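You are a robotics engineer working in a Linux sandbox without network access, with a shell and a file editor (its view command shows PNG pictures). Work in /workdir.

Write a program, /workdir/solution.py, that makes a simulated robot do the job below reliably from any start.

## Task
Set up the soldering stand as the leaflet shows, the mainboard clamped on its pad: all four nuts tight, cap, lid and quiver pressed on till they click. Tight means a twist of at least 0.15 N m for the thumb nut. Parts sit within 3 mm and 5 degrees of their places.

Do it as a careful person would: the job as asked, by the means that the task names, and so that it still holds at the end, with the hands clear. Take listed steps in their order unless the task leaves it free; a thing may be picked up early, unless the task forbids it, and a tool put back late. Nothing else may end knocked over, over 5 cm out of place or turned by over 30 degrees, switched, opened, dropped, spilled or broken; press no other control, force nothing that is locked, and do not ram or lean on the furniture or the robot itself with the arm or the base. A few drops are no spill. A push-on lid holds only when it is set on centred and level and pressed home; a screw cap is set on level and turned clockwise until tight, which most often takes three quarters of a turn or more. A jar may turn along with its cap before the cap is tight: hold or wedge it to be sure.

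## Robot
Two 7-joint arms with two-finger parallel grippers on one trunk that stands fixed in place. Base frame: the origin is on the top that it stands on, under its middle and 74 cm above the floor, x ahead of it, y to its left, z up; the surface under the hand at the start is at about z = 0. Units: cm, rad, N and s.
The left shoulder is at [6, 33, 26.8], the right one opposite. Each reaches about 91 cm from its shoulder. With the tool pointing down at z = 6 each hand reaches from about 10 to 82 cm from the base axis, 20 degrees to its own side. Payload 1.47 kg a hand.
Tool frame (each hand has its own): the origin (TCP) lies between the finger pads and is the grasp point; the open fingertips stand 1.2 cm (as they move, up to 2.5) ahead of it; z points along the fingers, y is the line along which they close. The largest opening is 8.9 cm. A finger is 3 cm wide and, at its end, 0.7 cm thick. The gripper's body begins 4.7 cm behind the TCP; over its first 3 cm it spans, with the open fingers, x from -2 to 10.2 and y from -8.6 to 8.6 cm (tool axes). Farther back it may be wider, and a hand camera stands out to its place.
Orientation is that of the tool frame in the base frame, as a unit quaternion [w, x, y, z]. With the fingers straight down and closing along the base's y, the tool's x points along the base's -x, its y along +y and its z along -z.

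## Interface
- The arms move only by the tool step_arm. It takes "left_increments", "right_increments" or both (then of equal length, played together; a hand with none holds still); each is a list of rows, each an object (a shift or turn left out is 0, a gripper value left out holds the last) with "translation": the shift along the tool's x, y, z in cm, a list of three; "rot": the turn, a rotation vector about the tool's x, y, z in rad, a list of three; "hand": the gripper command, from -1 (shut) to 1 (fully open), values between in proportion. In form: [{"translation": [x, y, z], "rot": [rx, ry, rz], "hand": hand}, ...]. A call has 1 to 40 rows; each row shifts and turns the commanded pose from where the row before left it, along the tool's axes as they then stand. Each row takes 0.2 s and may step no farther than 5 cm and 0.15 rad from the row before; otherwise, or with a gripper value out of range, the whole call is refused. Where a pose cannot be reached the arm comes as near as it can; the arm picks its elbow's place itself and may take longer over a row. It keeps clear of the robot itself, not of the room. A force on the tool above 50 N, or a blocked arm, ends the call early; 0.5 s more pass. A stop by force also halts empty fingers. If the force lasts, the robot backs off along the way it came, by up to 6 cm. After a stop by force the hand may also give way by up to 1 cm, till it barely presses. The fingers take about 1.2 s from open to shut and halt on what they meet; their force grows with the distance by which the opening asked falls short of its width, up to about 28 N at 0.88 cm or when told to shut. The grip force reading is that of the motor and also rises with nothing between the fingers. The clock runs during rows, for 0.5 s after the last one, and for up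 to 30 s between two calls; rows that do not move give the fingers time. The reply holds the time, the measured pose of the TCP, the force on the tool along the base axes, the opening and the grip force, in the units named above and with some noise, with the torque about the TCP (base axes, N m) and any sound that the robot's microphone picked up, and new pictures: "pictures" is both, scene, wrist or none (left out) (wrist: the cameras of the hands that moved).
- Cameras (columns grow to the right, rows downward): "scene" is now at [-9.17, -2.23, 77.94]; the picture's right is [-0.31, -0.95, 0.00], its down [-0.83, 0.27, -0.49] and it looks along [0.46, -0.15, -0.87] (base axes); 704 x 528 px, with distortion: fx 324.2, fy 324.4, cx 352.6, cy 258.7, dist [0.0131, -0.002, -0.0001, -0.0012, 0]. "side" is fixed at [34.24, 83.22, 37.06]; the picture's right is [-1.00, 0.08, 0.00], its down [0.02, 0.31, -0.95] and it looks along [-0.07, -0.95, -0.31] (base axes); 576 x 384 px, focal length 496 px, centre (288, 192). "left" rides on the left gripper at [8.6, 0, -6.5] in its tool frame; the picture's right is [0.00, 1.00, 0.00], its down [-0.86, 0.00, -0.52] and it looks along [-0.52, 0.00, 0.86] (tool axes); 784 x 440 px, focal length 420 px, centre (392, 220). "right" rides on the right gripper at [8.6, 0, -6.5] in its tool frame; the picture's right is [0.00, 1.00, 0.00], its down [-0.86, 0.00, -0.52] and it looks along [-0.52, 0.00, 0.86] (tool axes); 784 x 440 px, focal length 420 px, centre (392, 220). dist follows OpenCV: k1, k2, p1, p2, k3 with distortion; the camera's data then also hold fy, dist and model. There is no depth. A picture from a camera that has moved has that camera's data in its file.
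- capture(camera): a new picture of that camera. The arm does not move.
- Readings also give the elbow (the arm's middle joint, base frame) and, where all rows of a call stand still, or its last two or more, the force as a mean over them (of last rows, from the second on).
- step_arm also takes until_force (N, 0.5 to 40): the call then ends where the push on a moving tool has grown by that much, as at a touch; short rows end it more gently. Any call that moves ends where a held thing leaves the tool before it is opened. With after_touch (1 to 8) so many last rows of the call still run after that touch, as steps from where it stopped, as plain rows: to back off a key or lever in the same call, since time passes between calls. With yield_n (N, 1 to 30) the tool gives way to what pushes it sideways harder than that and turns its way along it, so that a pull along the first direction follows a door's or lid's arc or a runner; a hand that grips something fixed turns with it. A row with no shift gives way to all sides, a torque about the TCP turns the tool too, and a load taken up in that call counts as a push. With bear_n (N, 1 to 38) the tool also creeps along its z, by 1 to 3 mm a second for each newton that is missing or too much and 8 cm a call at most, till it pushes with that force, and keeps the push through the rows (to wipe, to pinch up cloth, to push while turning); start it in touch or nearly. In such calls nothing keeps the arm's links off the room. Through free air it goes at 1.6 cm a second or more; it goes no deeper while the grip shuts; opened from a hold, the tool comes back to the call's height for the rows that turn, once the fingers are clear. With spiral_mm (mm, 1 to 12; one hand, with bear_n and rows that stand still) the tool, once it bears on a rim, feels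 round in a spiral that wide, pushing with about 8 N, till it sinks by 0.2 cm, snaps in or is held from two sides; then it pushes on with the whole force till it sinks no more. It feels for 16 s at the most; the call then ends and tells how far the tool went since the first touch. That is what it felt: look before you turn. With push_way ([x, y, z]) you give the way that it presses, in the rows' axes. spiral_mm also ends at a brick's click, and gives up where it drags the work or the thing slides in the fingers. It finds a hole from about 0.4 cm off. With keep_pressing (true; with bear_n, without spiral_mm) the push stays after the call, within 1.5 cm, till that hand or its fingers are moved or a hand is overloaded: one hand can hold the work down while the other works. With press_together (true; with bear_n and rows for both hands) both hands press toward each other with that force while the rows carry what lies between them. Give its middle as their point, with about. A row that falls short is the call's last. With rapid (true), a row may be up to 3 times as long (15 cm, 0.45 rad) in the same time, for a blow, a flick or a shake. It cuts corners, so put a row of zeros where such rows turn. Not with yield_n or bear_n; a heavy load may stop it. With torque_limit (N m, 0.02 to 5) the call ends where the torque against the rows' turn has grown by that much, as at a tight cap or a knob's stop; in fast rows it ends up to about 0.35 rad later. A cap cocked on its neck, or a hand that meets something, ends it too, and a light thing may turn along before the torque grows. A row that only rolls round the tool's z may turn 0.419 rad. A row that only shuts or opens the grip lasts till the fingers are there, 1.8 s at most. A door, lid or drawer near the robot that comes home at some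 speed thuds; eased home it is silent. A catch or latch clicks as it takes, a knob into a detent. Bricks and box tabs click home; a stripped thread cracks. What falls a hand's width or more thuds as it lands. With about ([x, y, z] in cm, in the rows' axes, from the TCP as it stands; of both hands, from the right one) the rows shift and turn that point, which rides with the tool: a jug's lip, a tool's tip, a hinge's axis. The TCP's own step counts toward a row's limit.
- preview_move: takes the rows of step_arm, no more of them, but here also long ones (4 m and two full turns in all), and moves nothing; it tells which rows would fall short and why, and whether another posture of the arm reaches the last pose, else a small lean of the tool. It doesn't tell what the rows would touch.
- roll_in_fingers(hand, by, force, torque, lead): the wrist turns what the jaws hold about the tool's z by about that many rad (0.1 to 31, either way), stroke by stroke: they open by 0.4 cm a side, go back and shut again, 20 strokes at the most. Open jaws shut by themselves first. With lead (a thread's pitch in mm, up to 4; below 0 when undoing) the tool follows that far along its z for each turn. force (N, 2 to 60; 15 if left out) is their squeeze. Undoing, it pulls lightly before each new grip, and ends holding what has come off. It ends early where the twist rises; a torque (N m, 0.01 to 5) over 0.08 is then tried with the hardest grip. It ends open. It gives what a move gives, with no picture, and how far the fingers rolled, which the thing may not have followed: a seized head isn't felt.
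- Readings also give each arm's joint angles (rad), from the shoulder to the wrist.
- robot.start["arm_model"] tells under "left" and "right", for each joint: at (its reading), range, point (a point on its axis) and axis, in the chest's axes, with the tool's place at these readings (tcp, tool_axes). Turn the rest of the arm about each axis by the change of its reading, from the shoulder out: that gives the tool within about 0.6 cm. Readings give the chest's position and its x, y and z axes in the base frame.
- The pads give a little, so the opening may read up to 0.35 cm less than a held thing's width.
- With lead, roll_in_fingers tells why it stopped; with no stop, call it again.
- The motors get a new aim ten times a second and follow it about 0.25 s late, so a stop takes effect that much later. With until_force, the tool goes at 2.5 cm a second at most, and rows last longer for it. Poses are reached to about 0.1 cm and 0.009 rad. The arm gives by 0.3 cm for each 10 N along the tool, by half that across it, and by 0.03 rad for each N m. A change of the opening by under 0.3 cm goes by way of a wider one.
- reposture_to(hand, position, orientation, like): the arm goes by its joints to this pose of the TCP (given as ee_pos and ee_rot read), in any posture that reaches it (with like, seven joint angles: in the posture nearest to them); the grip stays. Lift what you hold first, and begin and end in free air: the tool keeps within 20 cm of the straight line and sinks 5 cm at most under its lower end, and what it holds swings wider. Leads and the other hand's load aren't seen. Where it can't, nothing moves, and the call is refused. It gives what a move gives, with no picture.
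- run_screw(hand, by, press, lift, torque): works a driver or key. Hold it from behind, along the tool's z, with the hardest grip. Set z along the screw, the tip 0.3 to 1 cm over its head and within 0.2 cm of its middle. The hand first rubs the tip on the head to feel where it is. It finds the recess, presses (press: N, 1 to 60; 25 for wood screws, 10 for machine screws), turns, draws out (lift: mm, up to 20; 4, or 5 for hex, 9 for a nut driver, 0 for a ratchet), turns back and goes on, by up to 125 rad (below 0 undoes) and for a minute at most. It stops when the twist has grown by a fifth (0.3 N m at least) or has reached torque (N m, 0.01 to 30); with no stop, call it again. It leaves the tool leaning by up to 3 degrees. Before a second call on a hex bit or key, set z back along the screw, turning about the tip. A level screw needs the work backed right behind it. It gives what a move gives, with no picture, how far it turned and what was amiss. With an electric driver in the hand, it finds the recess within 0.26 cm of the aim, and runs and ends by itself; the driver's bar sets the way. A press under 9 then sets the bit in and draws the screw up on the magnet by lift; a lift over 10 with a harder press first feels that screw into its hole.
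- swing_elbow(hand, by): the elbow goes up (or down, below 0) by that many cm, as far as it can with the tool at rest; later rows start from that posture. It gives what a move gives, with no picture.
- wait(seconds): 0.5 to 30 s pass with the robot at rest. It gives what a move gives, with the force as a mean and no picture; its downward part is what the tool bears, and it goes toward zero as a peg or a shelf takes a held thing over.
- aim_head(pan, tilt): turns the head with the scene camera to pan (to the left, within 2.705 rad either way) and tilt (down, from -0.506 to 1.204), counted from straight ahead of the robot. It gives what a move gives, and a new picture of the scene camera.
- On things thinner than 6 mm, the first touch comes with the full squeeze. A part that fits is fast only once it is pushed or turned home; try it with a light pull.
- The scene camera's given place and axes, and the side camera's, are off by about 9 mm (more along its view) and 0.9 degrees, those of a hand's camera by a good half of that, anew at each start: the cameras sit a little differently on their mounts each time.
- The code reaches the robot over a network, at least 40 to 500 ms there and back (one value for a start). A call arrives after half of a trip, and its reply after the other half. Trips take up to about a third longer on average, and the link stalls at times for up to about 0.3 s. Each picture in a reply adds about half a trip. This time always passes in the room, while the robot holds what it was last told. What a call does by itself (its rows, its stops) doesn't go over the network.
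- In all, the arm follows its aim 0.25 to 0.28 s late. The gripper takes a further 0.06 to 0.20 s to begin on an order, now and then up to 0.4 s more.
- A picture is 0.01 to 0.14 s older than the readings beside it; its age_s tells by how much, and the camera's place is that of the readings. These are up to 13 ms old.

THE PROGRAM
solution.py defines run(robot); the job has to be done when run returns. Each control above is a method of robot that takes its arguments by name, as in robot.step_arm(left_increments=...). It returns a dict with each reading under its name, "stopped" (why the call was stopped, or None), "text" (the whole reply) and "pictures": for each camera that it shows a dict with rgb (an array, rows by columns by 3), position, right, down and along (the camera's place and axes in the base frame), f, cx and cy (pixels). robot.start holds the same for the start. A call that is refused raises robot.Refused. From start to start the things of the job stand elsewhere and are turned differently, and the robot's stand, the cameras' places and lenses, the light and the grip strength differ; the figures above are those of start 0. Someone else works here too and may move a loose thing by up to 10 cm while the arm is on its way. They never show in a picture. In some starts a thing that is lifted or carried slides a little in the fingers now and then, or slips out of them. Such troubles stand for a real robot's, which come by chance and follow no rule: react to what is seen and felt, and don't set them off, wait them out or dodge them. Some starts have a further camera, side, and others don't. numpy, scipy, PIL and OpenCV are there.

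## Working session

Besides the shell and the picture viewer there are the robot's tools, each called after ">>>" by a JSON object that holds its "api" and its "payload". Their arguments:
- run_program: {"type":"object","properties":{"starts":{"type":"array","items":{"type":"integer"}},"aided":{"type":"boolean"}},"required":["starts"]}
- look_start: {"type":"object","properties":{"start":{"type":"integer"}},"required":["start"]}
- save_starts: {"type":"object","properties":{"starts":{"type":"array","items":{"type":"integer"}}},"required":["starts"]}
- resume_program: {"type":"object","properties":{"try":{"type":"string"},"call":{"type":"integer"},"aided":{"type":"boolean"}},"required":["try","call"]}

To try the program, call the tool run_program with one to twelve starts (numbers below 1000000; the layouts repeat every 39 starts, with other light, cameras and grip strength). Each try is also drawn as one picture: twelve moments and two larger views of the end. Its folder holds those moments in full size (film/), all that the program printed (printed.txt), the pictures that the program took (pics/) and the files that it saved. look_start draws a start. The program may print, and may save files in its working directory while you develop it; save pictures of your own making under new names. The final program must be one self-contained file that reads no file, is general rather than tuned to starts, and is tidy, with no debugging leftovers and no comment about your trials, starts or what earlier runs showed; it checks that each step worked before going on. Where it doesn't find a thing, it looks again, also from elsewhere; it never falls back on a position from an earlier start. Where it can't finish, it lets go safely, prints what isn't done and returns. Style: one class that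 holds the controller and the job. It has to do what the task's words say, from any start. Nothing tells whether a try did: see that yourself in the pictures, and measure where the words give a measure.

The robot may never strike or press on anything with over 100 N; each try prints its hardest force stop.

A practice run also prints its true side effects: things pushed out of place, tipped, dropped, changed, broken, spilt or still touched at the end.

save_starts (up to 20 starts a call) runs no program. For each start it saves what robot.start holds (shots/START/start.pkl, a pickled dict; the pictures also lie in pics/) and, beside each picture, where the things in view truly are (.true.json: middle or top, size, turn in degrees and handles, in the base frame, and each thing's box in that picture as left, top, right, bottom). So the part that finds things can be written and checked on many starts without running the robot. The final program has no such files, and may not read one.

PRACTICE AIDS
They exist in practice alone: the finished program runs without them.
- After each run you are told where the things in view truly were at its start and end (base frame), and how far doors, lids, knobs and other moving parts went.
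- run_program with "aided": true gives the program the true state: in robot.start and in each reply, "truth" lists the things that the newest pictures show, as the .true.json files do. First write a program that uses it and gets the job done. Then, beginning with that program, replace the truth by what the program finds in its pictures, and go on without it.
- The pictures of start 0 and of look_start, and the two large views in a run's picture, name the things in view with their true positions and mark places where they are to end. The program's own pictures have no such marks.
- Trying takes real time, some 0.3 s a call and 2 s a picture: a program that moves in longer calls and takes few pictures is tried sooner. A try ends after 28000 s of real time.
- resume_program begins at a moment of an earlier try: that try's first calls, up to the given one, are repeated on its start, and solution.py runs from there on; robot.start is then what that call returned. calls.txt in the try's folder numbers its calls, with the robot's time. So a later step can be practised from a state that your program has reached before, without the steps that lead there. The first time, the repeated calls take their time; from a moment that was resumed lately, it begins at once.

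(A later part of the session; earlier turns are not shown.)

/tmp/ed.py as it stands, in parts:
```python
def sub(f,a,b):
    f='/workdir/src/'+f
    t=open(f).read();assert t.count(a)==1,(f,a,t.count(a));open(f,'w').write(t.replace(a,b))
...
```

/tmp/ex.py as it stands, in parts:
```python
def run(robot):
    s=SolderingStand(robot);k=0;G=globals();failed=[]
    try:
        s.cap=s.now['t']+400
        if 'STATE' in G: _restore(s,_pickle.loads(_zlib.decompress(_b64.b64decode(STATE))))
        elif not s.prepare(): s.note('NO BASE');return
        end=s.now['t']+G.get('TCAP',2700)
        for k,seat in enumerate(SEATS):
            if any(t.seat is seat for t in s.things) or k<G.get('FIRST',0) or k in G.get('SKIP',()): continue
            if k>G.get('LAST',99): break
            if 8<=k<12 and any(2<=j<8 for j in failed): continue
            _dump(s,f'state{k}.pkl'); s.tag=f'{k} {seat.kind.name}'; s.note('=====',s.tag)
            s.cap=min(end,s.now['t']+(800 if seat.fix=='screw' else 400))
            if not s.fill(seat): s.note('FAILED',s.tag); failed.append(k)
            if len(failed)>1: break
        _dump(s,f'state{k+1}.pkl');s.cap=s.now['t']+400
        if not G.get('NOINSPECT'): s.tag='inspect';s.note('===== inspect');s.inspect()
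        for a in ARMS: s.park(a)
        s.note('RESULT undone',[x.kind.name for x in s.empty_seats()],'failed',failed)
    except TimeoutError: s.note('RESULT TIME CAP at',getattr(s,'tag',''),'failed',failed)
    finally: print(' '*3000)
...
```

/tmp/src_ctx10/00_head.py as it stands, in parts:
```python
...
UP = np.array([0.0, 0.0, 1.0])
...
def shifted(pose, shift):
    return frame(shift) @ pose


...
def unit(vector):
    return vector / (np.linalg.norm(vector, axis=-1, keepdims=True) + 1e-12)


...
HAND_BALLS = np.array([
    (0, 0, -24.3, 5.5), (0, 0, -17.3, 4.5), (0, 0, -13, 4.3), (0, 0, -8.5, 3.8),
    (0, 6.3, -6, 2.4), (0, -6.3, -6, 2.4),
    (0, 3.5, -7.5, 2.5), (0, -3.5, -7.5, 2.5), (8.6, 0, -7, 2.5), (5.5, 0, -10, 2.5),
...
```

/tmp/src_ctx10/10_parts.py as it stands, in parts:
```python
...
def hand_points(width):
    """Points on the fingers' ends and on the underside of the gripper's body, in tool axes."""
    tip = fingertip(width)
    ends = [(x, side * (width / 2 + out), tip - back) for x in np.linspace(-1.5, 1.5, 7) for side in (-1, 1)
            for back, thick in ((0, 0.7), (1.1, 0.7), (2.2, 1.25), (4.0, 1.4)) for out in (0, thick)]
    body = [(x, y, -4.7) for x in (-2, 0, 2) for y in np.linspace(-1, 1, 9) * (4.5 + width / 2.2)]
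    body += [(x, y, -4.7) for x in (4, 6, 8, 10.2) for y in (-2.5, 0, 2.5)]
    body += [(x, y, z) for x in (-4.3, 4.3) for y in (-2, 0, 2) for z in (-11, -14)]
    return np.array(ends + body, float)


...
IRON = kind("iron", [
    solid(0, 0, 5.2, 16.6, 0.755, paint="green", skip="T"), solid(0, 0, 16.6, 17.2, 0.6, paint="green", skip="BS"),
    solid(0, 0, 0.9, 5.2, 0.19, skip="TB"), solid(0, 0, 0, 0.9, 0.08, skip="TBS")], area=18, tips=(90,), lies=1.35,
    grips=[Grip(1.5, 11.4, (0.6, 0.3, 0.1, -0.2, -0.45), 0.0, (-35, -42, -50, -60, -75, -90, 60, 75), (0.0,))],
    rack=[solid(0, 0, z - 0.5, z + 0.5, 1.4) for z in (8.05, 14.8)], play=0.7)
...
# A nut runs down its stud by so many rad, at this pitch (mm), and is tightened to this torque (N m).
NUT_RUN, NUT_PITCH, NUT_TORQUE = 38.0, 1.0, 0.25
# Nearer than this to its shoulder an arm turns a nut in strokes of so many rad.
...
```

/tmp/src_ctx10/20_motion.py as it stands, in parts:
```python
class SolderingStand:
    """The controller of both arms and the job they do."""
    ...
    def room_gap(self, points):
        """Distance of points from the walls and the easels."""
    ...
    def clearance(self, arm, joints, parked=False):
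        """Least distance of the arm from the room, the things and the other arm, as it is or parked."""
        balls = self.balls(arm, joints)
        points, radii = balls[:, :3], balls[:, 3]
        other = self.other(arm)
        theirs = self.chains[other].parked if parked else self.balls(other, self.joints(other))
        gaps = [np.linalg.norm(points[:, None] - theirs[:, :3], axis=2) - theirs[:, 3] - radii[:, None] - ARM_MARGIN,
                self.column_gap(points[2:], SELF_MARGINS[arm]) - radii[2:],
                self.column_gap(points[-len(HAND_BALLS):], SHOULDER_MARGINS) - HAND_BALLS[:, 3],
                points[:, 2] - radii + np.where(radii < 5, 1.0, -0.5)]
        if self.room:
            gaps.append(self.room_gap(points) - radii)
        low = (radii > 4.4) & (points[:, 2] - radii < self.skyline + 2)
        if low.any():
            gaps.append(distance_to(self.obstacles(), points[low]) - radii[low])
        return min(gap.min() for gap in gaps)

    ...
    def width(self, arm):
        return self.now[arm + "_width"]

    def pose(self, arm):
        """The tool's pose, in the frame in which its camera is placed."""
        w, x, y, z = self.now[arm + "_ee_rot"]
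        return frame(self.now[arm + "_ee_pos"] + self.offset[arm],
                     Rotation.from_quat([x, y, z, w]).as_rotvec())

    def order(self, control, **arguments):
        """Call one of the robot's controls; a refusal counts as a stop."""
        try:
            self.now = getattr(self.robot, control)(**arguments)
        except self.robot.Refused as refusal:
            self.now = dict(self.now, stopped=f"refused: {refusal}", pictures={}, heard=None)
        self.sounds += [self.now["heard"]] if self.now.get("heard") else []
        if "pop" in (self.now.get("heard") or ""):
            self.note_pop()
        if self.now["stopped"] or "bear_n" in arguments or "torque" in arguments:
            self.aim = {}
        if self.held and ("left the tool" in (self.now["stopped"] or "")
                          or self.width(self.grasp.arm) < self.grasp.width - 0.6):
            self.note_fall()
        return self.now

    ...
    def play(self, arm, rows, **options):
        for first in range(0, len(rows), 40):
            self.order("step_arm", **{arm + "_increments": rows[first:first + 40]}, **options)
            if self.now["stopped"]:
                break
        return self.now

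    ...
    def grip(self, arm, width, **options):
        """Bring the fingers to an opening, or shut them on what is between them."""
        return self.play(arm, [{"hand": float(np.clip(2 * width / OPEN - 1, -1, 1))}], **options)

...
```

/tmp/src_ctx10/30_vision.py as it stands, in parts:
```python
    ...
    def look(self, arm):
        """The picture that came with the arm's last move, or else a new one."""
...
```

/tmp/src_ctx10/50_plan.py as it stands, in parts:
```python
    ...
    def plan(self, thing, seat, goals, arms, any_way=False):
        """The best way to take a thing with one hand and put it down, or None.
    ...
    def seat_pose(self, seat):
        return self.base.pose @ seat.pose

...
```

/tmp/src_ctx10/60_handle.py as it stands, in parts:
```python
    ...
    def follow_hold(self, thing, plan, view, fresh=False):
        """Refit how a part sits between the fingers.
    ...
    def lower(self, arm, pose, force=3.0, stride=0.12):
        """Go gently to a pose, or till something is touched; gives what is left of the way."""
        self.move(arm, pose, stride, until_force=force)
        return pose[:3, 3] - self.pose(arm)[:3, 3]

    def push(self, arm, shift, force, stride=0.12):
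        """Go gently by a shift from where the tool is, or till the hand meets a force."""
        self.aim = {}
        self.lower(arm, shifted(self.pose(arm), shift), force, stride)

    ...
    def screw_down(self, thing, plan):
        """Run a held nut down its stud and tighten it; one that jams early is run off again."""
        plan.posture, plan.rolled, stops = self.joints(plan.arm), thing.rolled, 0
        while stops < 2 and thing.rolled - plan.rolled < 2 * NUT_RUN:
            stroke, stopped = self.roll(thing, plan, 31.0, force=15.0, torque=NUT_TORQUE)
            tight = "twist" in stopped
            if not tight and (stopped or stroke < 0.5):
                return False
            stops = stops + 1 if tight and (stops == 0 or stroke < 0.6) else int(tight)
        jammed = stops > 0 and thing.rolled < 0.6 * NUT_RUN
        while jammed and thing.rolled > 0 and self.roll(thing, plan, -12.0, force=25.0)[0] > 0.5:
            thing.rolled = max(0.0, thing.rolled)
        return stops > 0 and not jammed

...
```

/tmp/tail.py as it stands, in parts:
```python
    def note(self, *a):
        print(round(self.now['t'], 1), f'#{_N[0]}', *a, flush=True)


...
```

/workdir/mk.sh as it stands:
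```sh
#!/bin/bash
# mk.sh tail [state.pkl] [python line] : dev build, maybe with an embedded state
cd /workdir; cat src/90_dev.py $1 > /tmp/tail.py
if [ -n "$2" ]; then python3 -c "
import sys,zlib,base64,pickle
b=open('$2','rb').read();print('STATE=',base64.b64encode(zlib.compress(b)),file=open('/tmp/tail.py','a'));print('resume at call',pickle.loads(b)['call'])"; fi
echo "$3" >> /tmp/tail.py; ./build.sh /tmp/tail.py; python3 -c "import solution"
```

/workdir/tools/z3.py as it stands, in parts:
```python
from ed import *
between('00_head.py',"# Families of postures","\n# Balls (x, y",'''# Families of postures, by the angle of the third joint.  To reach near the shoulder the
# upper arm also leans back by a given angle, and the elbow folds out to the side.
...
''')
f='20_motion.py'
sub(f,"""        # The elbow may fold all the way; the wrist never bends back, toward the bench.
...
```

```bash
cd /workdir/tools; cat > /tmp/e1.py <<'EOF'
from ed import *
sub('00_head.py','''(0, 0, -8.5, 3.8),
    (0, 6.3''','''(0, 0, -8.5, 3.8), (-3, 0, -9.8, 2.6),
    (0, 6.3''')
sub('10_parts.py','''    body += [(x, y, z) for x in (-4.3, 4.3) for y in (-2, 0, 2) for z in (-11, -14)]
''','''    body += [(x, y, z) for x, z in ((4.3, -11), (4.3, -14), (-3.5, -7.9), (-5.3, -7.9), (-5.3, -11.7), (-4.3, -14))
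             for y in (-2.2, 0, 2.2)]
''')
sub('10_parts.py','38.0, 1.0, 0.25','38.0, 1.0, 0.22')
sub('20_motion.py','gaps.append(self.room_gap(points) - radii)','gaps.append(self.room_gap(points) - np.where(radii > 5, 1.3, 1.0) * radii)')
sub('20_motion.py','''        self.sounds += [''','''        if "until_force" in arguments and "leant" in self.now.get("text", ""):
            self.now = dict(self.now, stopped=self.now["stopped"] or "the arm leant on something")
        self.sounds += [''')
sub('60_handle.py','''(stops == 0 or stroke < 0.6)''','''(stroke < 0.6 or thing.rolled > 0.85 * NUT_RUN)''')
EOF
cat ed.py; python3 /tmp/e1.py; cd ..; grep -n "stops = " src/60_handle.py; grep -h "grip<close_on" runs/019_start16[1678]/log.txt | awk '{print $11,$12,$13,$14,$15,$16}' | tail -5; for n in 161 166 167 168; do grep "grip<close_on" runs/019_start$n/log.txt | tail -1 | cut -c1-170; done
```

```text
def sub(f,a,b):
    f='/workdir/src/'+f
    t=open(f).read();assert t.count(a)==1,(f,a,t.count(a));open(f,'w').write(t.replace(a,b))
def between(f,a,b,new):
    f='/workdir/src/'+f
    t=open(f).read();assert t.count(a)==1,(f,a,t.count(a));i=t.index(a);j=t.index(b,i+len(a)) if b else len(t);open(f,'w').write(t[:i]+new+t[j:])
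218:        plan.posture, plan.rolled, stops = self.joints(plan.arm), thing.rolled, 0
224:            stops = stops + 1 if tight and (stroke < 0.6 or thing.rolled > 0.85 * NUT_RUN) else int(tight)
3.22] F[0.4, -0.2, 0.7] w3.21 g28.1
3.65] F[0.3, -0.6, 0.0] w4.76 g27.3
2.84] F[0.5, 0.0, 0.0] w4.89 g27.1
4.74] F[0.3, 0.4, 1.0] w1.89 g27.4
3.5] F[0.7, 1.4, -0.2] w1.47 g27.9
#507 t1671.9 step_arm r n1 grip<close_on<seize<attempt< {} -> [33.41, -37.33, 3.86] F[-0.1, -0.2, -0.4] w1.48 g28.0 q[0.48, -0.35, -1.05, 3.03, -1.22, 0.16, -2.52] | None
#508 t1893.2 step_arm l n1 grip<close_on<seize<attempt< {} -> [33.39, -27.39, 3.95] F[0.7, 1.2, 0.8] w1.5 g27.8 q[1.19, 0.81, 0.03, 1.44, -0.37, 0.82, -1.69] | None | 
#528 t1771.4 step_arm l n1 grip<close_on<seize<attempt< {} -> [33.55, -27.2, 3.9] F[-0.2, 0.0, -0.2] w1.49 g25.2 q[1.18, 0.82, 0.04, 1.44, -0.38, 0.83, -1.69] | None | 
#538 t1858.9 step_arm r n1 grip<close_on<seize<attempt< {} -> [32.68, -62.28, 3.5] F[0.7, 1.4, -0.2] w1.47 g27.9 q[-0.93, 0.14, -0.09, 2.62, 1.62, 0.6, -2.51] | None | 
```

```bash
cd /workdir; cat > ex7.py <<'EOF'

_ins=SolderingStand.insert;_lift=SolderingStand.lift
def _feel(self,arm,tag,w):
    t=self.now['t'];self.grip(arm,w);dt=self.now['t']-t;a=(self.width(arm),self.now[arm+'_gripper_force'],self.now['stopped'])
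    r=[]
    for _ in range(3):
        self.play(arm,[{}]);r.append((self.width(arm),self.now[arm+'_gripper_force']))
    self.note('G',tag,w,f'dt{dt:.1f}',a,r,[l for l in self.now['text'].split('\n') if not l.startswith(('t:','left_','right_','chest','head'))])
    return np.mean(r,0)
def _lift2(self,plan):
    if plan.seat is not None and plan.seat.kind is IRON and not hasattr(self,'curve'):
        arm=plan.arm;self.curve=[];held=self.held;self.held=None
        _feel(self,arm,'shut',0.)
        for w in (1.7,1.55,1.5,1.45,1.4,1.3,1.2):
            self.grip(arm,2.3);self.curve.append((w,*_feel(self,arm,'from open',w)))
        for w in (1.5,1.45,1.4,1.3):
            self.grip(arm,0.);_feel(self,arm,'from shut',w)
        self.grip(arm,0.);self.push(arm,UP*.35,9.);_feel(self,arm,'up',0.);self.look(arm)
        _feel(self,arm,'lifted',1.4);self.look(arm);self.grip(arm,0.,pictures='wrist');self.held=held
        self.follow_hold(held,plan,self.look(arm))
    return _lift(self,plan)
SolderingStand.lift=_lift2
def _probe(self, plan):
    if plan.seat.kind is not IRON: return _ins(self, plan)
    arm,put,R=plan.arm,plan.end@plan.hold,self.seat_pose(plan.seat)[:3,:3]
    c=np.array(self.curve);target=(1.5,2.5,4.)[int(abs(self.robot.start['left_ee_pos'][0])*100)%3]
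    w=float(np.interp(target,np.maximum.accumulate(c[:,2])+1e-3*np.arange(len(c)),c[:,0]))
    self.note('target',target,'asked',round(w,3),'tool y in tube',(R.T@put[:3,1]).round(2),'tool z',(R.T@put[:3,2]).round(2))
    _feel(self,arm,'mouth',w)
    self.follow_hold(self.held,plan,self.look(arm)) if self.held else 0
    side=unit(np.cross(R[:,2],put[:3,1]))
    F0=np.array(self.now[arm+'_wrist_force'])
    def go(tag,off):
        self.lower(arm,shifted(put,off),2.0,.15)
        F=np.array(self.now[arm+'_wrist_force'])-F0
        short=((self.pose(arm)-put)[:3,3]@R)
        self.note('P',tag,short.round(2),'F',(F@R).round(1),self.now[arm+'_gripper_force'],str(self.now['stopped'])[:50],self.now.get('heard') or '')
        return short[2]
    for k in (0,.45,-.45,.9,-.9):
        go('over',R[:,2]*6.0+side*k)
        if go('in',R[:,2]*4.0+side*k)<4.3 or not self.held: break
    for d in (3,2,1.2,.55): go('deeper',R[:,2]*d+side*k/2)
    self.play(arm,[{}],pictures='both')
    return True
SolderingStand.insert=_probe
EOF
cat ex4.py ex7.py > /tmp/ex.py; sed -i 's/if len(failed)>1: break/if len(failed)>G.get("FAILS",1): break/' ex4.py; cat ex4.py ex7.py > /tmp/ex.py; ./mk.sh /tmp/ex.py "" "FIRST=18;NOINSPECT=1;FAILS=0;TCAP=420"
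```

```text
(no output)
```

>>> {"api": "run_program", "payload": {"starts": [160,161,162,165,166,167,168,170,172,173,175,178]}}

```text
start 160: the program ran to its end; ended at 535 s after 240 calls; force stops 0; side effects: none; picture: runs/021_start160/film.png
truly, at the start (base frame, cm): soldering stand base middle [29.8, -27.3, 2.4], turned -95.0 degrees; small heat pad middle [44.3, 12.3, 0.9], turned -140.0 degrees; customer mainboard middle [22.6, -4.3, 1.5], turned -90.0 degrees; black spacer middle [17.8, -16.7, 0.5], turned 138.0 degrees; black spacer middle [43.8, -16.8, 0.5], turned -123.0 degrees; black spacer middle [42.9, -24.3, 0.5], turned -137.0 degrees; black spacer middle [44.7, -41.0, 0.5], turned -15.0 degrees; clamp bar middle [39.2, 0.5, 1.6], turned 0.0 degrees; clamp bar middle [43.8, 0.5, 1.6], turned 0.0 degrees; large solder reel middle [18.9, -50.2, 1.9], turned 165.0 degrees; sealed rosin tin middle [30.8, -49.7, 1.4], turned -171.0 degrees; brass wool pot middle [55.5, -56.0, 1.4], turned 22.0 degrees; tip wiper middle [31.0, -70.2, 0.7], turned -41.0 degrees; cordless iron middle [31.7, -62.3, 2.1], turned -90.0 degrees; thumb nut middle [31.8, 1.0, 1.2], turned -23.0 degrees; thumb nut middle [38.6, -8.1, 1.2], turned -7.0 degrees
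truly, at the end (base frame, cm): soldering stand base middle [29.8, -27.3, 2.4], turned -95.0 degrees; small heat pad middle [44.3, 12.3, 0.9], turned -140.0 degrees; customer mainboard middle [22.6, -4.3, 1.5], turned -90.0 degrees; black spacer middle [17.8, -16.7, 0.5], turned 138.0 degrees; black spacer middle [43.8, -16.8, 0.5], turned -123.0 degrees; black spacer middle [42.9, -24.3, 0.5], turned -137.0 degrees; black spacer middle [44.7, -41.0, 0.5], turned -15.0 degrees; clamp bar middle [39.2, 0.5, 1.6], turned 0.0 degrees; clamp bar middle [43.8, 0.5, 1.6], turned 0.0 degrees; large solder reel middle [18.9, -50.2, 1.9], turned 165.0 degrees; sealed rosin tin middle [30.8, -49.7, 1.4], turned -171.0 degrees; brass wool pot middle [55.5, -56.0, 1.4], turned 22.0 degrees; tip wiper middle [31.0, -70.2, 0.7], turned -41.0 degrees; cordless iron middle [23.3, -43.9, 0.8], turned 83.0 degrees; thumb nut middle [31.8, 1.0, 1.2], turned -23.0 degrees; thumb nut middle [38.6, -8.1, 1.2], turned -7.0 degrees

start 161: the program ran to its end; ended at 315 s after 186 calls; force stops 0; side effects: none; picture: runs/021_start161/film.png
truly, at the start (base frame, cm): soldering stand base middle [32.4, -1.7, 2.4], turned -88.0 degrees; small heat pad middle [57.0, 29.6, 0.5], turned 108.0 degrees; customer mainboard middle [27.6, 20.7, 1.5], turned -90.0 degrees; black spacer middle [21.4, -1.2, 0.5], turned 32.0 degrees; black spacer middle [43.2, 4.5, 0.5], turned 107.0 degrees; black spacer middle [52.8, 39.4, 0.5], turned -96.0 degrees; black spacer middle [43.1, -6.4, 0.5], turned -100.0 degrees; clamp bar middle [44.2, 25.5, 1.6], turned 0.0 degrees; clamp bar middle [48.8, 25.5, 1.6], turned 0.0 degrees; large solder reel middle [28.1, -21.3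, 1.9], turned -68.0 degrees; sealed rosin tin middle [29.5, -30.8, 1.4], turned 5.0 degrees; brass wool pot middle [12.7, 0.3, 1.4], turned 69.0 degrees; tip wiper middle [45.5, -15.3, 0.7], turned 105.0 degrees; cordless iron middle [36.7, -37.3, 2.1], turned -90.0 degrees; thumb nut middle [40.3, 38.4, 0.7], turned 9.0 degrees; thumb nut middle [26.5, 40.9, 0.7], turned 170.0 degrees
truly, at the end (base frame, cm): soldering stand base middle [32.4, -1.7, 2.4], turned -88.0 degrees; small heat pad middle [57.0, 29.6, 0.5], turned 108.0 degrees; customer mainboard middle [27.6, 20.7, 1.5], turned -90.0 degrees; black spacer middle [21.4, -1.2, 0.5], turned 32.0 degrees; black spacer middle [43.2, 4.5, 0.5], turned 107.0 degrees; black spacer middle [52.8, 39.4, 0.5], turned -96.0 degrees; black spacer middle [43.1, -6.4, 0.5], turned -100.0 degrees; clamp bar middle [44.2, 25.5, 1.6], turned 0.0 degrees; clamp bar middle [48.8, 25.5, 1.6], turned 0.0 degrees; large solder reel middle [28.1, -21.3, 1.9], turned -68.0 degrees; sealed rosin tin middle [29.5, -30.8, 1.4], turned 5.0 degrees; brass wool pot middle [12.7, 0.3, 1.4], turned 69.0 degrees; tip wiper middle [45.5, -15.3, 0.7], turned 105.0 degrees; cordless iron middle [32.3, -13.9, 10.7], turned -110.0 degrees; thumb nut middle [40.3, 38.4, 0.7], turned 9.0 degrees; thumb nut middle [26.5, 40.9, 0.7], turned 170.0 degrees

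start 162: the program ran to its end; ended at 519 s after 275 calls; force stops 0; side effects: none; picture: runs/021_start162/film.png
truly, at the start (base frame, cm): soldering stand base middle [33.3, -22.0, 2.4], turned -90.0 degrees; small heat pad middle [24.3, 15.7, 1.0], turned -1.0 degrees; customer mainboard middle [27.1, 1.2, 1.5], turned -91.0 degrees; black spacer middle [47.3, -17.6, 0.5], turned -32.0 degrees; black spacer middle [40.8, 4.9, 1.0], turned 81.0 degrees; black spacer middle [23.6, 9.7, 1.0], turned -174.0 degrees; black spacer middle [26.0, 6.7, 1.0], turned -20.0 degrees; clamp bar middle [43.8, 5.7, 1.6], turned -1.0 degrees; clamp bar middle [48.4, 5.6, 1.6], turned -1.0 degrees; large solder reel middle [29.2, -45.2, 1.9], turned -134.0 degrees; sealed rosin tin middle [34.8, -71.3, 0.9], turned -99.0 degrees; brass wool pot middle [15.7, -25.5, 1.4], turned 160.0 degrees; tip wiper middle [15.6, -49.4, 1.0], turned 79.0 degrees; cordless iron middle [30.7, -58.8, 2.1], turned -90.0 degrees; thumb nut middle [49.8, -10.5, 0.7], turned -75.0 degrees; thumb nut middle [56.3, 9.0, 0.7], turned 87.0 degrees
truly, at the end (base frame, cm): soldering stand base middle [33.3, -22.0, 2.4], turned -90.0 degrees; small heat pad middle [24.3, 15.7, 1.0], turned -1.0 degrees; customer mainboard middle [27.1, 1.2, 1.5], turned -91.0 degrees; black spacer middle [47.3, -17.6, 0.5], turned -32.0 degrees; black spacer middle [40.8, 4.9, 1.0], turned 81.0 degrees; black spacer middle [23.6, 9.7, 1.0], turned -174.0 degrees; black spacer middle [26.0, 6.7, 1.0], turned -20.0 degrees; clamp bar middle [43.8, 5.7, 1.6], turned -1.0 degrees; clamp bar middle [48.4, 5.6, 1.6], turned -1.0 degrees; large solder reel middle [29.2, -45.2, 1.9], turned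 -134.0 degrees; sealed rosin tin middle [34.8, -71.3, 0.9], turned -99.0 degrees; brass wool pot middle [15.7, -25.5, 1.4], turned 160.0 degrees; tip wiper middle [15.6, -49.5, 1.0], turned 79.0 degrees; cordless iron middle [27.1, -40.4, 1.2], turned -56.0 degrees; thumb nut middle [49.8, -10.5, 0.7], turned -75.0 degrees; thumb nut middle [56.3, 9.0, 0.7], turned 87.0 degrees

start 165: the program ran to its end; ended at 528 s after 260 calls; force stops 0; side effects: none; picture: runs/021_start165/film.png
truly, at the start (base frame, cm): soldering stand base middle [28.3, -7.0, 2.4], turned -90.0 degrees; small heat pad middle [26.1, 29.7, 1.0], turned -112.0 degrees; customer mainboard middle [22.6, 15.7, 1.5], turned -90.0 degrees; black spacer middle [37.8, 33.8, 0.5], turned 119.0 degrees; black spacer middle [41.1, 3.4, 0.5], turned -101.0 degrees; black spacer middle [45.2, 2.8, 0.5], turned 142.0 degrees; black spacer middle [12.4, 20.6, 0.5], turned 76.0 degrees; clamp bar middle [39.2, 20.5, 1.6], turned 0.0 degrees; clamp bar middle [43.8, 20.5, 1.6], turned 0.0 degrees; large solder reel middle [41.3, -18.8, 1.4], turned 5.0 degrees; sealed rosin tin middle [52.3, -34.8, 0.9], turned -158.0 degrees; brass wool pot middle [10.6, -0.5, 1.4], turned -158.0 degrees; tip wiper middle [33.9, -31.7, 1.2], turned 161.0 degrees; cordless iron middle [31.7, -42.3, 2.1], turned -90.0 degrees; thumb nut middle [35.4, 23.9, 1.2], turned 83.0 degrees; thumb nut middle [51.9, 25.0, 0.7], turned 137.0 degrees
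truly, at the end (base frame, cm): soldering stand base middle [28.3, -7.0, 2.4], turned -90.0 degrees; small heat pad middle [26.1, 29.7, 1.0], turned -112.0 degrees; customer mainboard middle [22.6, 15.7, 1.5], turned -90.0 degrees; black spacer middle [37.8, 33.8, 0.5], turned 119.0 degrees; black spacer middle [41.1, 3.4, 0.5], turned -101.0 degrees; black spacer middle [45.2, 2.8, 0.5], turned 142.0 degrees; black spacer middle [12.4, 20.6, 0.5], turned 76.0 degrees; clamp bar middle [39.2, 20.5, 1.6], turned 0.0 degrees; clamp bar middle [43.8, 20.5, 1.6], turned 0.0 degrees; large solder reel middle [41.3, -18.8, 1.4], turned 5.0 degrees; sealed rosin tin middle [52.3, -34.8, 0.9], turned -158.0 degrees; brass wool pot middle [10.6, -0.5, 1.4], turned -158.0 degrees; tip wiper middle [33.9, -31.7, 1.2], turned 161.0 degrees; cordless iron middle [21.1, -19.2, 1.7], turned -127.0 degrees; thumb nut middle [35.4, 23.9, 1.2], turned 83.0 degrees; thumb nut middle [51.9, 25.0, 0.7], turned 137.0 degrees

start 166: the program ran to its end; ended at 378 s after 184 calls; force stops 0; side effects: none; picture: runs/021_start166/film.png
truly, at the start (base frame, cm): soldering stand base middle [33.3, 8.0, 2.4], turned -90.0 degrees; small heat pad middle [14.9, 47.6, 0.9], turned -83.0 degrees; customer mainboard middle [23.2, 33.0, 1.5], turned -72.0 degrees; black spacer middle [37.8, 51.1, 1.0], turned -11.0 degrees; black spacer middle [44.7, 11.9, 0.5], turned 5.0 degrees; black spacer middle [20.0, 13.0, 0.5], turned 89.0 degrees; black spacer middle [55.3, 37.1, 0.5], turned -120.0 degrees; clamp bar middle [37.6, 42.7, 1.6], turned 18.0 degrees; clamp bar middle [42.0, 44.1, 1.6], turned 18.0 degrees; large solder reel middle [17.2, -6.4, 1.4],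 turned -92.0 degrees; sealed rosin tin middle [37.4, -10.7, 1.4], turned -80.0 degrees; brass wool pot middle [45.0, 4.1, 1.4], turned 103.0 degrees; tip wiper middle [40.5, -35.1, 0.7], turned 171.0 degrees; cordless iron middle [36.7, -27.3, 2.1], turned -90.0 degrees; thumb nut middle [13.5, 8.2, 0.7], turned -47.0 degrees; thumb nut middle [45.0, 22.5, 0.7], turned 111.0 degrees
truly, at the end (base frame, cm): soldering stand base middle [33.3, 8.0, 2.4], turned -90.0 degrees; small heat pad middle [14.9, 47.6, 0.9], turned -83.0 degrees; customer mainboard middle [23.2, 33.0, 1.5], turned -72.0 degrees; black spacer middle [37.8, 51.1, 1.0], turned -11.0 degrees; black spacer middle [44.7, 11.9, 0.5], turned 5.0 degrees; black spacer middle [20.0, 13.0, 0.5], turned 89.0 degrees; black spacer middle [55.3, 37.1, 0.5], turned -120.0 degrees; clamp bar middle [37.6, 42.7, 1.6], turned 18.0 degrees; clamp bar middle [42.0, 44.1, 1.6], turned 18.0 degrees; large solder reel middle [17.2, -6.4, 1.4], turned -92.0 degrees; sealed rosin tin middle [37.4, -10.7, 1.4], turned -80.0 degrees; brass wool pot middle [45.0, 4.1, 1.4], turned 103.0 degrees; tip wiper middle [40.5, -35.1, 0.7], turned 171.0 degrees; cordless iron middle [32.7, -4.2, 10.7], turned -81.0 degrees; thumb nut middle [13.5, 8.2, 0.7], turned -47.0 degrees; thumb nut middle [45.0, 22.5, 0.7], turned 111.0 degrees

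start 167: the program ran to its end; ended at 304 s after 187 calls; force stops 0; side effects: none; picture: runs/021_start167/film.png
truly, at the start (base frame, cm): soldering stand base middle [32.3, 8.3, 2.4], turned -90.0 degrees; small heat pad middle [21.6, 47.0, 0.8], turned -13.0 degrees; customer mainboard middle [27.6, 30.7, 1.5], turned -90.0 degrees; black spacer middle [16.8, 21.5, 0.5], turned 164.0 degrees; black spacer middle [22.2, 23.2, 0.5], turned -62.0 degrees; black spacer middle [29.7, 36.6, 1.0], turned -73.0 degrees; black spacer middle [52.4, 47.9, 0.5], turned 131.0 degrees; clamp bar middle [44.2, 35.5, 1.6], turned 0.0 degrees; clamp bar middle [48.8, 35.5, 1.6], turned 0.0 degrees; large solder reel middle [40.6, -14.0, 1.9], turned 73.0 degrees; sealed rosin tin middle [48.9, -2.4, 0.9], turned 176.0 degrees; brass wool pot middle [57.0, -19.7, 1.4], turned -68.0 degrees; tip wiper middle [37.2, -36.7, 0.7], turned 176.0 degrees; cordless iron middle [36.7, -27.3, 2.1], turned -90.0 degrees; thumb nut middle [37.9, 26.7, 1.2], turned 133.0 degrees; thumb nut middle [34.4, 32.4, 1.2], turned -169.0 degrees
truly, at the end (base frame, cm): soldering stand base middle [32.3, 8.3, 2.4], turned -90.0 degrees; small heat pad middle [21.6, 47.0, 0.8], turned -13.0 degrees; customer mainboard middle [27.6, 30.7, 1.5], turned -90.0 degrees; black spacer middle [16.8, 21.5, 0.5], turned 164.0 degrees; black spacer middle [22.2, 23.2, 0.5], turned -62.0 degrees; black spacer middle [29.7, 36.6, 1.0], turned -73.0 degrees; black spacer middle [52.4, 47.9, 0.5], turned 131.0 degrees; clamp bar middle [44.2, 35.5, 1.6], turned 0.0 degrees; clamp bar middle [48.8, 35.5, 1.6], turned 0.0 degrees; large solder reel middle [40.6, -14.0, 1.9],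 turned 73.0 degrees; sealed rosin tin middle [48.9, -2.4, 0.9], turned 176.0 degrees; brass wool pot middle [57.0, -19.7, 1.4], turned -68.0 degrees; tip wiper middle [37.2, -36.7, 0.7], turned 176.0 degrees; cordless iron middle [31.9, -3.9, 10.7], turned -79.0 degrees; thumb nut middle [37.9, 26.7, 1.2], turned 133.0 degrees; thumb nut middle [34.4, 32.4, 1.2], turned -169.0 degrees

start 168: the program ran to its end; ended at 522 s after 274 calls; force stops 0; side effects: st iron is still touched; picture: runs/021_start168/film.png
truly, at the start (base frame, cm): soldering stand base middle [33.7, -27.7, 2.4], turned -90.0 degrees; small heat pad middle [55.2, 6.6, 0.8], turned -55.0 degrees; customer mainboard middle [27.7, -5.2, 1.5], turned -88.0 degrees; black spacer middle [25.2, 15.1, 0.5], turned 53.0 degrees; black spacer middle [19.8, -25.1, 0.5], turned -105.0 degrees; black spacer middle [46.9, 7.3, 1.0], turned 99.0 degrees; black spacer middle [33.0, 14.3, 0.5], turned -23.0 degrees; clamp bar middle [44.1, 0.2, 1.6], turned 2.0 degrees; clamp bar middle [48.7, 0.4, 1.6], turned 2.0 degrees; large solder reel middle [48.5, -39.9, 1.4], turned -171.0 degrees; sealed rosin tin middle [57.8, -55.6, 0.9], turned -166.0 degrees; brass wool pot middle [40.5, -51.4, 1.9], turned -147.0 degrees; tip wiper middle [18.5, -33.2, 0.7], turned 172.0 degrees; cordless iron middle [36.7, -62.3, 2.1], turned -90.0 degrees; thumb nut middle [54.7, 17.1, 0.7], turned 11.0 degrees; thumb nut middle [37.6, 15.0, 0.7], turned 55.0 degrees
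truly, at the end (base frame, cm): soldering stand base middle [33.7, -27.7, 2.4], turned -90.0 degrees; small heat pad middle [55.2, 6.6, 0.8], turned -55.0 degrees; customer mainboard middle [27.7, -5.2, 1.5], turned -88.0 degrees; black spacer middle [25.2, 15.1, 0.5], turned 53.0 degrees; black spacer middle [19.8, -25.1, 0.5], turned -105.0 degrees; black spacer middle [46.9, 7.3, 1.0], turned 99.0 degrees; black spacer middle [33.0, 14.3, 0.5], turned -23.0 degrees; clamp bar middle [44.1, 0.2, 1.6], turned 2.0 degrees; clamp bar middle [48.7, 0.4, 1.6], turned 2.0 degrees; large solder reel middle [48.5, -39.9, 1.4], turned -171.0 degrees; sealed rosin tin middle [57.8, -55.6, 0.9], turned -166.0 degrees; brass wool pot middle [40.5, -51.4, 1.9], turned -147.0 degrees; tip wiper middle [18.9, -31.5, 0.7], turned 157.0 degrees; cordless iron middle [31.4, -37.3, 23.7], turned -100.0 degrees; thumb nut middle [54.7, 17.1, 0.7], turned 11.0 degrees; thumb nut middle [37.6, 15.0, 0.7], turned 55.0 degrees

start 170: the program ran to its end; ended at 510 s after 283 calls; force stops 0; side effects: none; picture: runs/021_start170/film.png
truly, at the start (base frame, cm): soldering stand base middle [33.3, -2.0, 2.4], turned -90.0 degrees; small heat pad middle [22.4, 32.9, 0.9], turned 79.0 degrees; customer mainboard middle [27.6, 20.7, 1.5], turned -90.0 degrees; black spacer middle [15.4, 6.9, 0.5], turned -68.0 degrees; black spacer middle [47.4, -12.8, 0.5], turned -171.0 degrees; black spacer middle [20.6, 3.7, 0.5], turned 66.0 degrees; black spacer middle [22.6, 10.0, 0.5], turned 98.0 degrees; clamp bar middle [44.2, 25.5, 1.6], turned 0.0 degrees; clamp bar middle [48.8, 25.5, 1.6], turned 0.0 degrees; large solder reel middle [62.2, -30.1, 1.4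], turned -22.0 degrees; sealed rosin tin middle [32.8, -47.5, 0.9], turned 130.0 degrees; brass wool pot middle [13.5, -11.2, 1.4], turned -157.0 degrees; tip wiper middle [48.0, -30.7, 1.2], turned 18.0 degrees; cordless iron middle [36.7, -37.3, 2.1], turned -90.0 degrees; thumb nut middle [31.8, 33.5, 1.2], turned 12.0 degrees; thumb nut middle [45.2, 9.7, 0.7], turned -71.0 degrees
truly, at the end (base frame, cm): soldering stand base middle [33.3, -2.0, 2.4], turned -90.0 degrees; small heat pad middle [22.4, 32.9, 0.9], turned 79.0 degrees; customer mainboard middle [27.6, 20.7, 1.5], turned -90.0 degrees; black spacer middle [15.4, 6.9, 0.5], turned -68.0 degrees; black spacer middle [47.4, -12.8, 0.5], turned -171.0 degrees; black spacer middle [20.6, 3.7, 0.5], turned 66.0 degrees; black spacer middle [22.6, 10.0, 0.5], turned 98.0 degrees; clamp bar middle [44.2, 25.5, 1.6], turned 0.0 degrees; clamp bar middle [48.8, 25.5, 1.6], turned 0.0 degrees; large solder reel middle [62.2, -30.1, 1.4], turned -22.0 degrees; sealed rosin tin middle [32.8, -47.5, 0.9], turned 130.0 degrees; brass wool pot middle [13.5, -11.2, 1.4], turned -157.0 degrees; tip wiper middle [48.0, -30.7, 1.2], turned 18.0 degrees; cordless iron middle [29.2, -14.1, 12.6], turned -84.0 degrees; thumb nut middle [31.8, 33.5, 1.2], turned 12.0 degrees; thumb nut middle [45.2, 9.7, 0.7], turned -71.0 degrees

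start 172: the program ran to its end; ended at 515 s after 285 calls; force stops 0; side effects: none; picture: runs/021_start172/film.png
truly, at the start (base frame, cm): soldering stand base middle [35.8, -1.6, 2.4], turned -92.0 degrees; small heat pad middle [22.0, 34.1, 0.9], turned 107.0 degrees; customer mainboard middle [27.6, 20.7, 1.5], turned -90.0 degrees; black spacer middle [43.4, 43.8, 0.5], turned 87.0 degrees; black spacer middle [39.5, 43.7, 0.5], turned 137.0 degrees; black spacer middle [45.7, 39.8, 0.5], turned -18.0 degrees; black spacer middle [16.6, 13.2, 0.5], turned 66.0 degrees; clamp bar middle [44.2, 25.5, 1.6], turned 0.0 degrees; clamp bar middle [48.8, 25.5, 1.6], turned 0.0 degrees; large solder reel middle [48.5, 0.6, 1.4], turned 167.0 degrees; sealed rosin tin middle [52.8, -33.4, 1.1], turned -174.0 degrees; brass wool pot middle [21.9, -26.2, 1.7], turned -94.0 degrees; tip wiper middle [35.3, -49.7, 0.7], turned -65.0 degrees; cordless iron middle [36.7, -37.3, 2.1], turned -90.0 degrees; thumb nut middle [32.6, 16.2, 1.2], turned 159.0 degrees; thumb nut middle [49.0, 6.9, 0.7], turned 22.0 degrees
truly, at the end (base frame, cm): soldering stand base middle [35.8, -1.6, 2.4], turned -92.0 degrees; small heat pad middle [22.0, 34.1, 0.9], turned 107.0 degrees; customer mainboard middle [27.6, 20.7, 1.5], turned -90.0 degrees; black spacer middle [43.4, 43.8, 0.5], turned 87.0 degrees; black spacer middle [39.5, 43.7, 0.5], turned 137.0 degrees; black spacer middle [45.7, 39.8, 0.5], turned -18.0 degrees; black spacer middle [16.6, 13.2, 0.5], turned 66.0 degrees; clamp bar middle [44.2, 25.5, 1.6], turned 0.0 degrees; clamp bar middle [48.8, 25.5, 1.6], turned 0.0 degrees; large solder reel middle [48.5, 0.6, 1.4], turned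 167.0 degrees; sealed rosin tin middle [52.8, -33.4, 1.1], turned -174.0 degrees; brass wool pot middle [21.9, -26.2, 1.7], turned -95.0 degrees; tip wiper middle [35.3, -49.7, 0.7], turned -65.0 degrees; cordless iron middle [28.3, -12.4, 1.7], turned 88.0 degrees; thumb nut middle [32.6, 16.2, 1.2], turned 159.0 degrees; thumb nut middle [49.0, 6.9, 0.7], turned 22.0 degrees

start 173: the program ran to its end; ended at 531 s after 248 calls; force stops 0; side effects: st iron is still touched; picture: runs/021_start173/film.png
truly, at the start (base frame, cm): soldering stand base middle [33.3, -2.0, 2.4], turned -90.0 degrees; small heat pad middle [17.6, 34.5, 1.0], turned -103.0 degrees; customer mainboard middle [19.3, 22.1, 1.5], turned -82.0 degrees; black spacer middle [48.1, 4.1, 0.5], turned 115.0 degrees; black spacer middle [21.7, -8.3, 0.5], turned -163.0 degrees; black spacer middle [47.0, 14.0, 0.5], turned -157.0 degrees; black spacer middle [19.5, 10.0, 0.5], turned -74.0 degrees; clamp bar middle [35.1, 29.2, 1.6], turned 8.0 degrees; clamp bar middle [39.6, 29.9, 1.6], turned 8.0 degrees; large solder reel middle [39.3, -21.7, 1.9], turned 37.0 degrees; sealed rosin tin middle [26.1, -31.1, 1.4], turned 75.0 degrees; brass wool pot middle [23.6, -23.8, 1.9], turned 46.0 degrees; tip wiper middle [31.8, -20.8, 1.2], turned -122.0 degrees; cordless iron middle [36.7, -37.3, 2.1], turned -90.0 degrees; thumb nut middle [29.9, 29.6, 1.2], turned 178.0 degrees; thumb nut middle [44.5, -1.4, 0.7], turned 151.0 degrees
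truly, at the end (base frame, cm): soldering stand base middle [33.3, -2.0, 2.4], turned -90.0 degrees; small heat pad middle [17.6, 34.5, 1.0], turned -103.0 degrees; customer mainboard middle [19.3, 22.1, 1.5], turned -82.0 degrees; black spacer middle [48.1, 4.1, 0.5], turned 115.0 degrees; black spacer middle [21.7, -8.3, 0.5], turned -163.0 degrees; black spacer middle [47.0, 14.0, 0.5], turned -157.0 degrees; black spacer middle [19.5, 10.0, 0.5], turned -74.0 degrees; clamp bar middle [35.1, 29.2, 1.6], turned 8.0 degrees; clamp bar middle [39.6, 29.9, 1.6], turned 8.0 degrees; large solder reel middle [39.3, -21.7, 1.9], turned 37.0 degrees; sealed rosin tin middle [26.1, -31.1, 1.4], turned 75.0 degrees; brass wool pot middle [23.6, -23.8, 1.9], turned 46.0 degrees; tip wiper middle [31.8, -20.8, 1.2], turned -122.0 degrees; cordless iron middle [30.5, -14.2, 30.1], turned -169.0 degrees; thumb nut middle [29.9, 29.6, 1.2], turned 178.0 degrees; thumb nut middle [44.5, -1.4, 0.7], turned 151.0 degrees

start 175: the program ran to its end; ended at 534 s after 255 calls; force stops 0; side effects: none; picture: runs/021_start175/film.png
truly, at the start (base frame, cm): soldering stand base middle [31.9, -12.3, 2.4], turned -85.0 degrees; small heat pad middle [27.5, 19.7, 1.0], turned -90.0 degrees; customer mainboard middle [27.6, 10.7, 1.5], turned -90.0 degrees; black spacer middle [44.1, -12.6, 0.5], turned 111.0 degrees; black spacer middle [14.5, 7.0, 0.5], turned -16.0 degrees; black spacer middle [13.5, 27.0, 0.5], turned 33.0 degrees; black spacer middle [44.0, -20.6, 0.5], turned -63.0 degrees; clamp bar middle [44.2, 15.5, 1.6], turned 0.0 degrees; clamp bar middle [48.8, 15.5, 1.6], turned 0.0 degrees; large solder reel middle [36.5, -55.4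, 1.4], turned 52.0 degrees; sealed rosin tin middle [34.2, -39.8, 1.4], turned 106.0 degrees; brass wool pot middle [14.2, -23.1, 1.4], turned 22.0 degrees; tip wiper middle [20.5, -55.6, 0.7], turned -99.0 degrees; cordless iron middle [36.7, -47.3, 2.1], turned -90.0 degrees; thumb nut middle [56.8, 20.9, 0.7], turned 175.0 degrees; thumb nut middle [46.1, -6.2, 0.7], turned -39.0 degrees
truly, at the end (base frame, cm): soldering stand base middle [31.9, -12.3, 2.4], turned -85.0 degrees; small heat pad middle [27.5, 19.7, 1.0], turned -90.0 degrees; customer mainboard middle [27.6, 10.7, 1.5], turned -90.0 degrees; black spacer middle [44.1, -12.6, 0.5], turned 111.0 degrees; black spacer middle [14.5, 7.0, 0.5], turned -16.0 degrees; black spacer middle [13.5, 27.0, 0.5], turned 33.0 degrees; black spacer middle [44.0, -20.6, 0.5], turned -63.0 degrees; clamp bar middle [44.2, 15.5, 1.6], turned 0.0 degrees; clamp bar middle [48.8, 15.5, 1.6], turned 0.0 degrees; large solder reel middle [36.5, -55.4, 1.4], turned 52.0 degrees; sealed rosin tin middle [34.2, -39.8, 1.4], turned 106.0 degrees; brass wool pot middle [14.1, -23.1, 1.4], turned 21.0 degrees; tip wiper middle [20.5, -55.6, 0.7], turned -99.0 degrees; cordless iron middle [62.2, -58.0, 0.8], turned -30.0 degrees; thumb nut middle [56.8, 20.9, 0.7], turned 175.0 degrees; thumb nut middle [46.1, -6.2, 0.7], turned -39.0 degrees

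start 178: the program ran to its end; ended at 349 s after 183 calls; force stops 0; side effects: none; picture: runs/021_start178/film.png
truly, at the start (base frame, cm): soldering stand base middle [33.3, 8.0, 2.4], turned -90.0 degrees; small heat pad middle [27.5, 39.7, 1.0], turned -90.0 degrees; customer mainboard middle [27.6, 30.7, 1.5], turned -90.0 degrees; black spacer middle [56.4, 42.9, 0.5], turned -84.0 degrees; black spacer middle [13.9, 22.8, 0.5], turned -116.0 degrees; black spacer middle [47.1, 22.8, 0.5], turned 35.0 degrees; black spacer middle [20.6, 23.4, 0.5], turned 52.0 degrees; clamp bar middle [44.2, 35.5, 1.6], turned 0.0 degrees; clamp bar middle [48.8, 35.5, 1.6], turned 0.0 degrees; large solder reel middle [27.2, -36.0, 1.4], turned 128.0 degrees; sealed rosin tin middle [9.2, -17.3, 0.9], turned -34.0 degrees; brass wool pot middle [17.3, -8.5, 1.4], turned 85.0 degrees; tip wiper middle [32.4, -10.9, 1.2], turned -72.0 degrees; cordless iron middle [37.4, -26.5, 2.1], turned -90.0 degrees; thumb nut middle [20.0, 30.4, 0.7], turned 11.0 degrees; thumb nut middle [48.2, 18.4, 0.7], turned -136.0 degrees
truly, at the end (base frame, cm): soldering stand base middle [33.3, 8.0, 2.4], turned -90.0 degrees; small heat pad middle [27.5, 39.7, 1.0], turned -90.0 degrees; customer mainboard middle [27.6, 30.7, 1.5], turned -90.0 degrees; black spacer middle [56.4, 42.9, 0.5], turned -84.0 degrees; black spacer middle [13.9, 22.8, 0.5], turned -116.0 degrees; black spacer middle [47.1, 22.8, 0.5], turned 35.0 degrees; black spacer middle [20.6, 23.4, 0.5], turned 52.0 degrees; clamp bar middle [44.2, 35.5, 1.6], turned 0.0 degrees; clamp bar middle [48.8, 35.5, 1.6], turned 0.0 degrees; large solder reel middle [27.2, -36.0, 1.4], turned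 128.0 degrees; sealed rosin tin middle [9.2, -17.3, 0.9], turned -34.0 degrees; brass wool pot middle [17.3, -8.5, 1.4], turned 85.0 degrees; tip wiper middle [32.4, -10.9, 1.2], turned -72.0 degrees; cordless iron middle [32.8, -4.2, 10.7], turned -116.0 degrees; thumb nut middle [20.0, 30.4, 0.7], turned 11.0 degrees; thumb nut middle [48.2, 18.4, 0.7], turned -136.0 degrees
```

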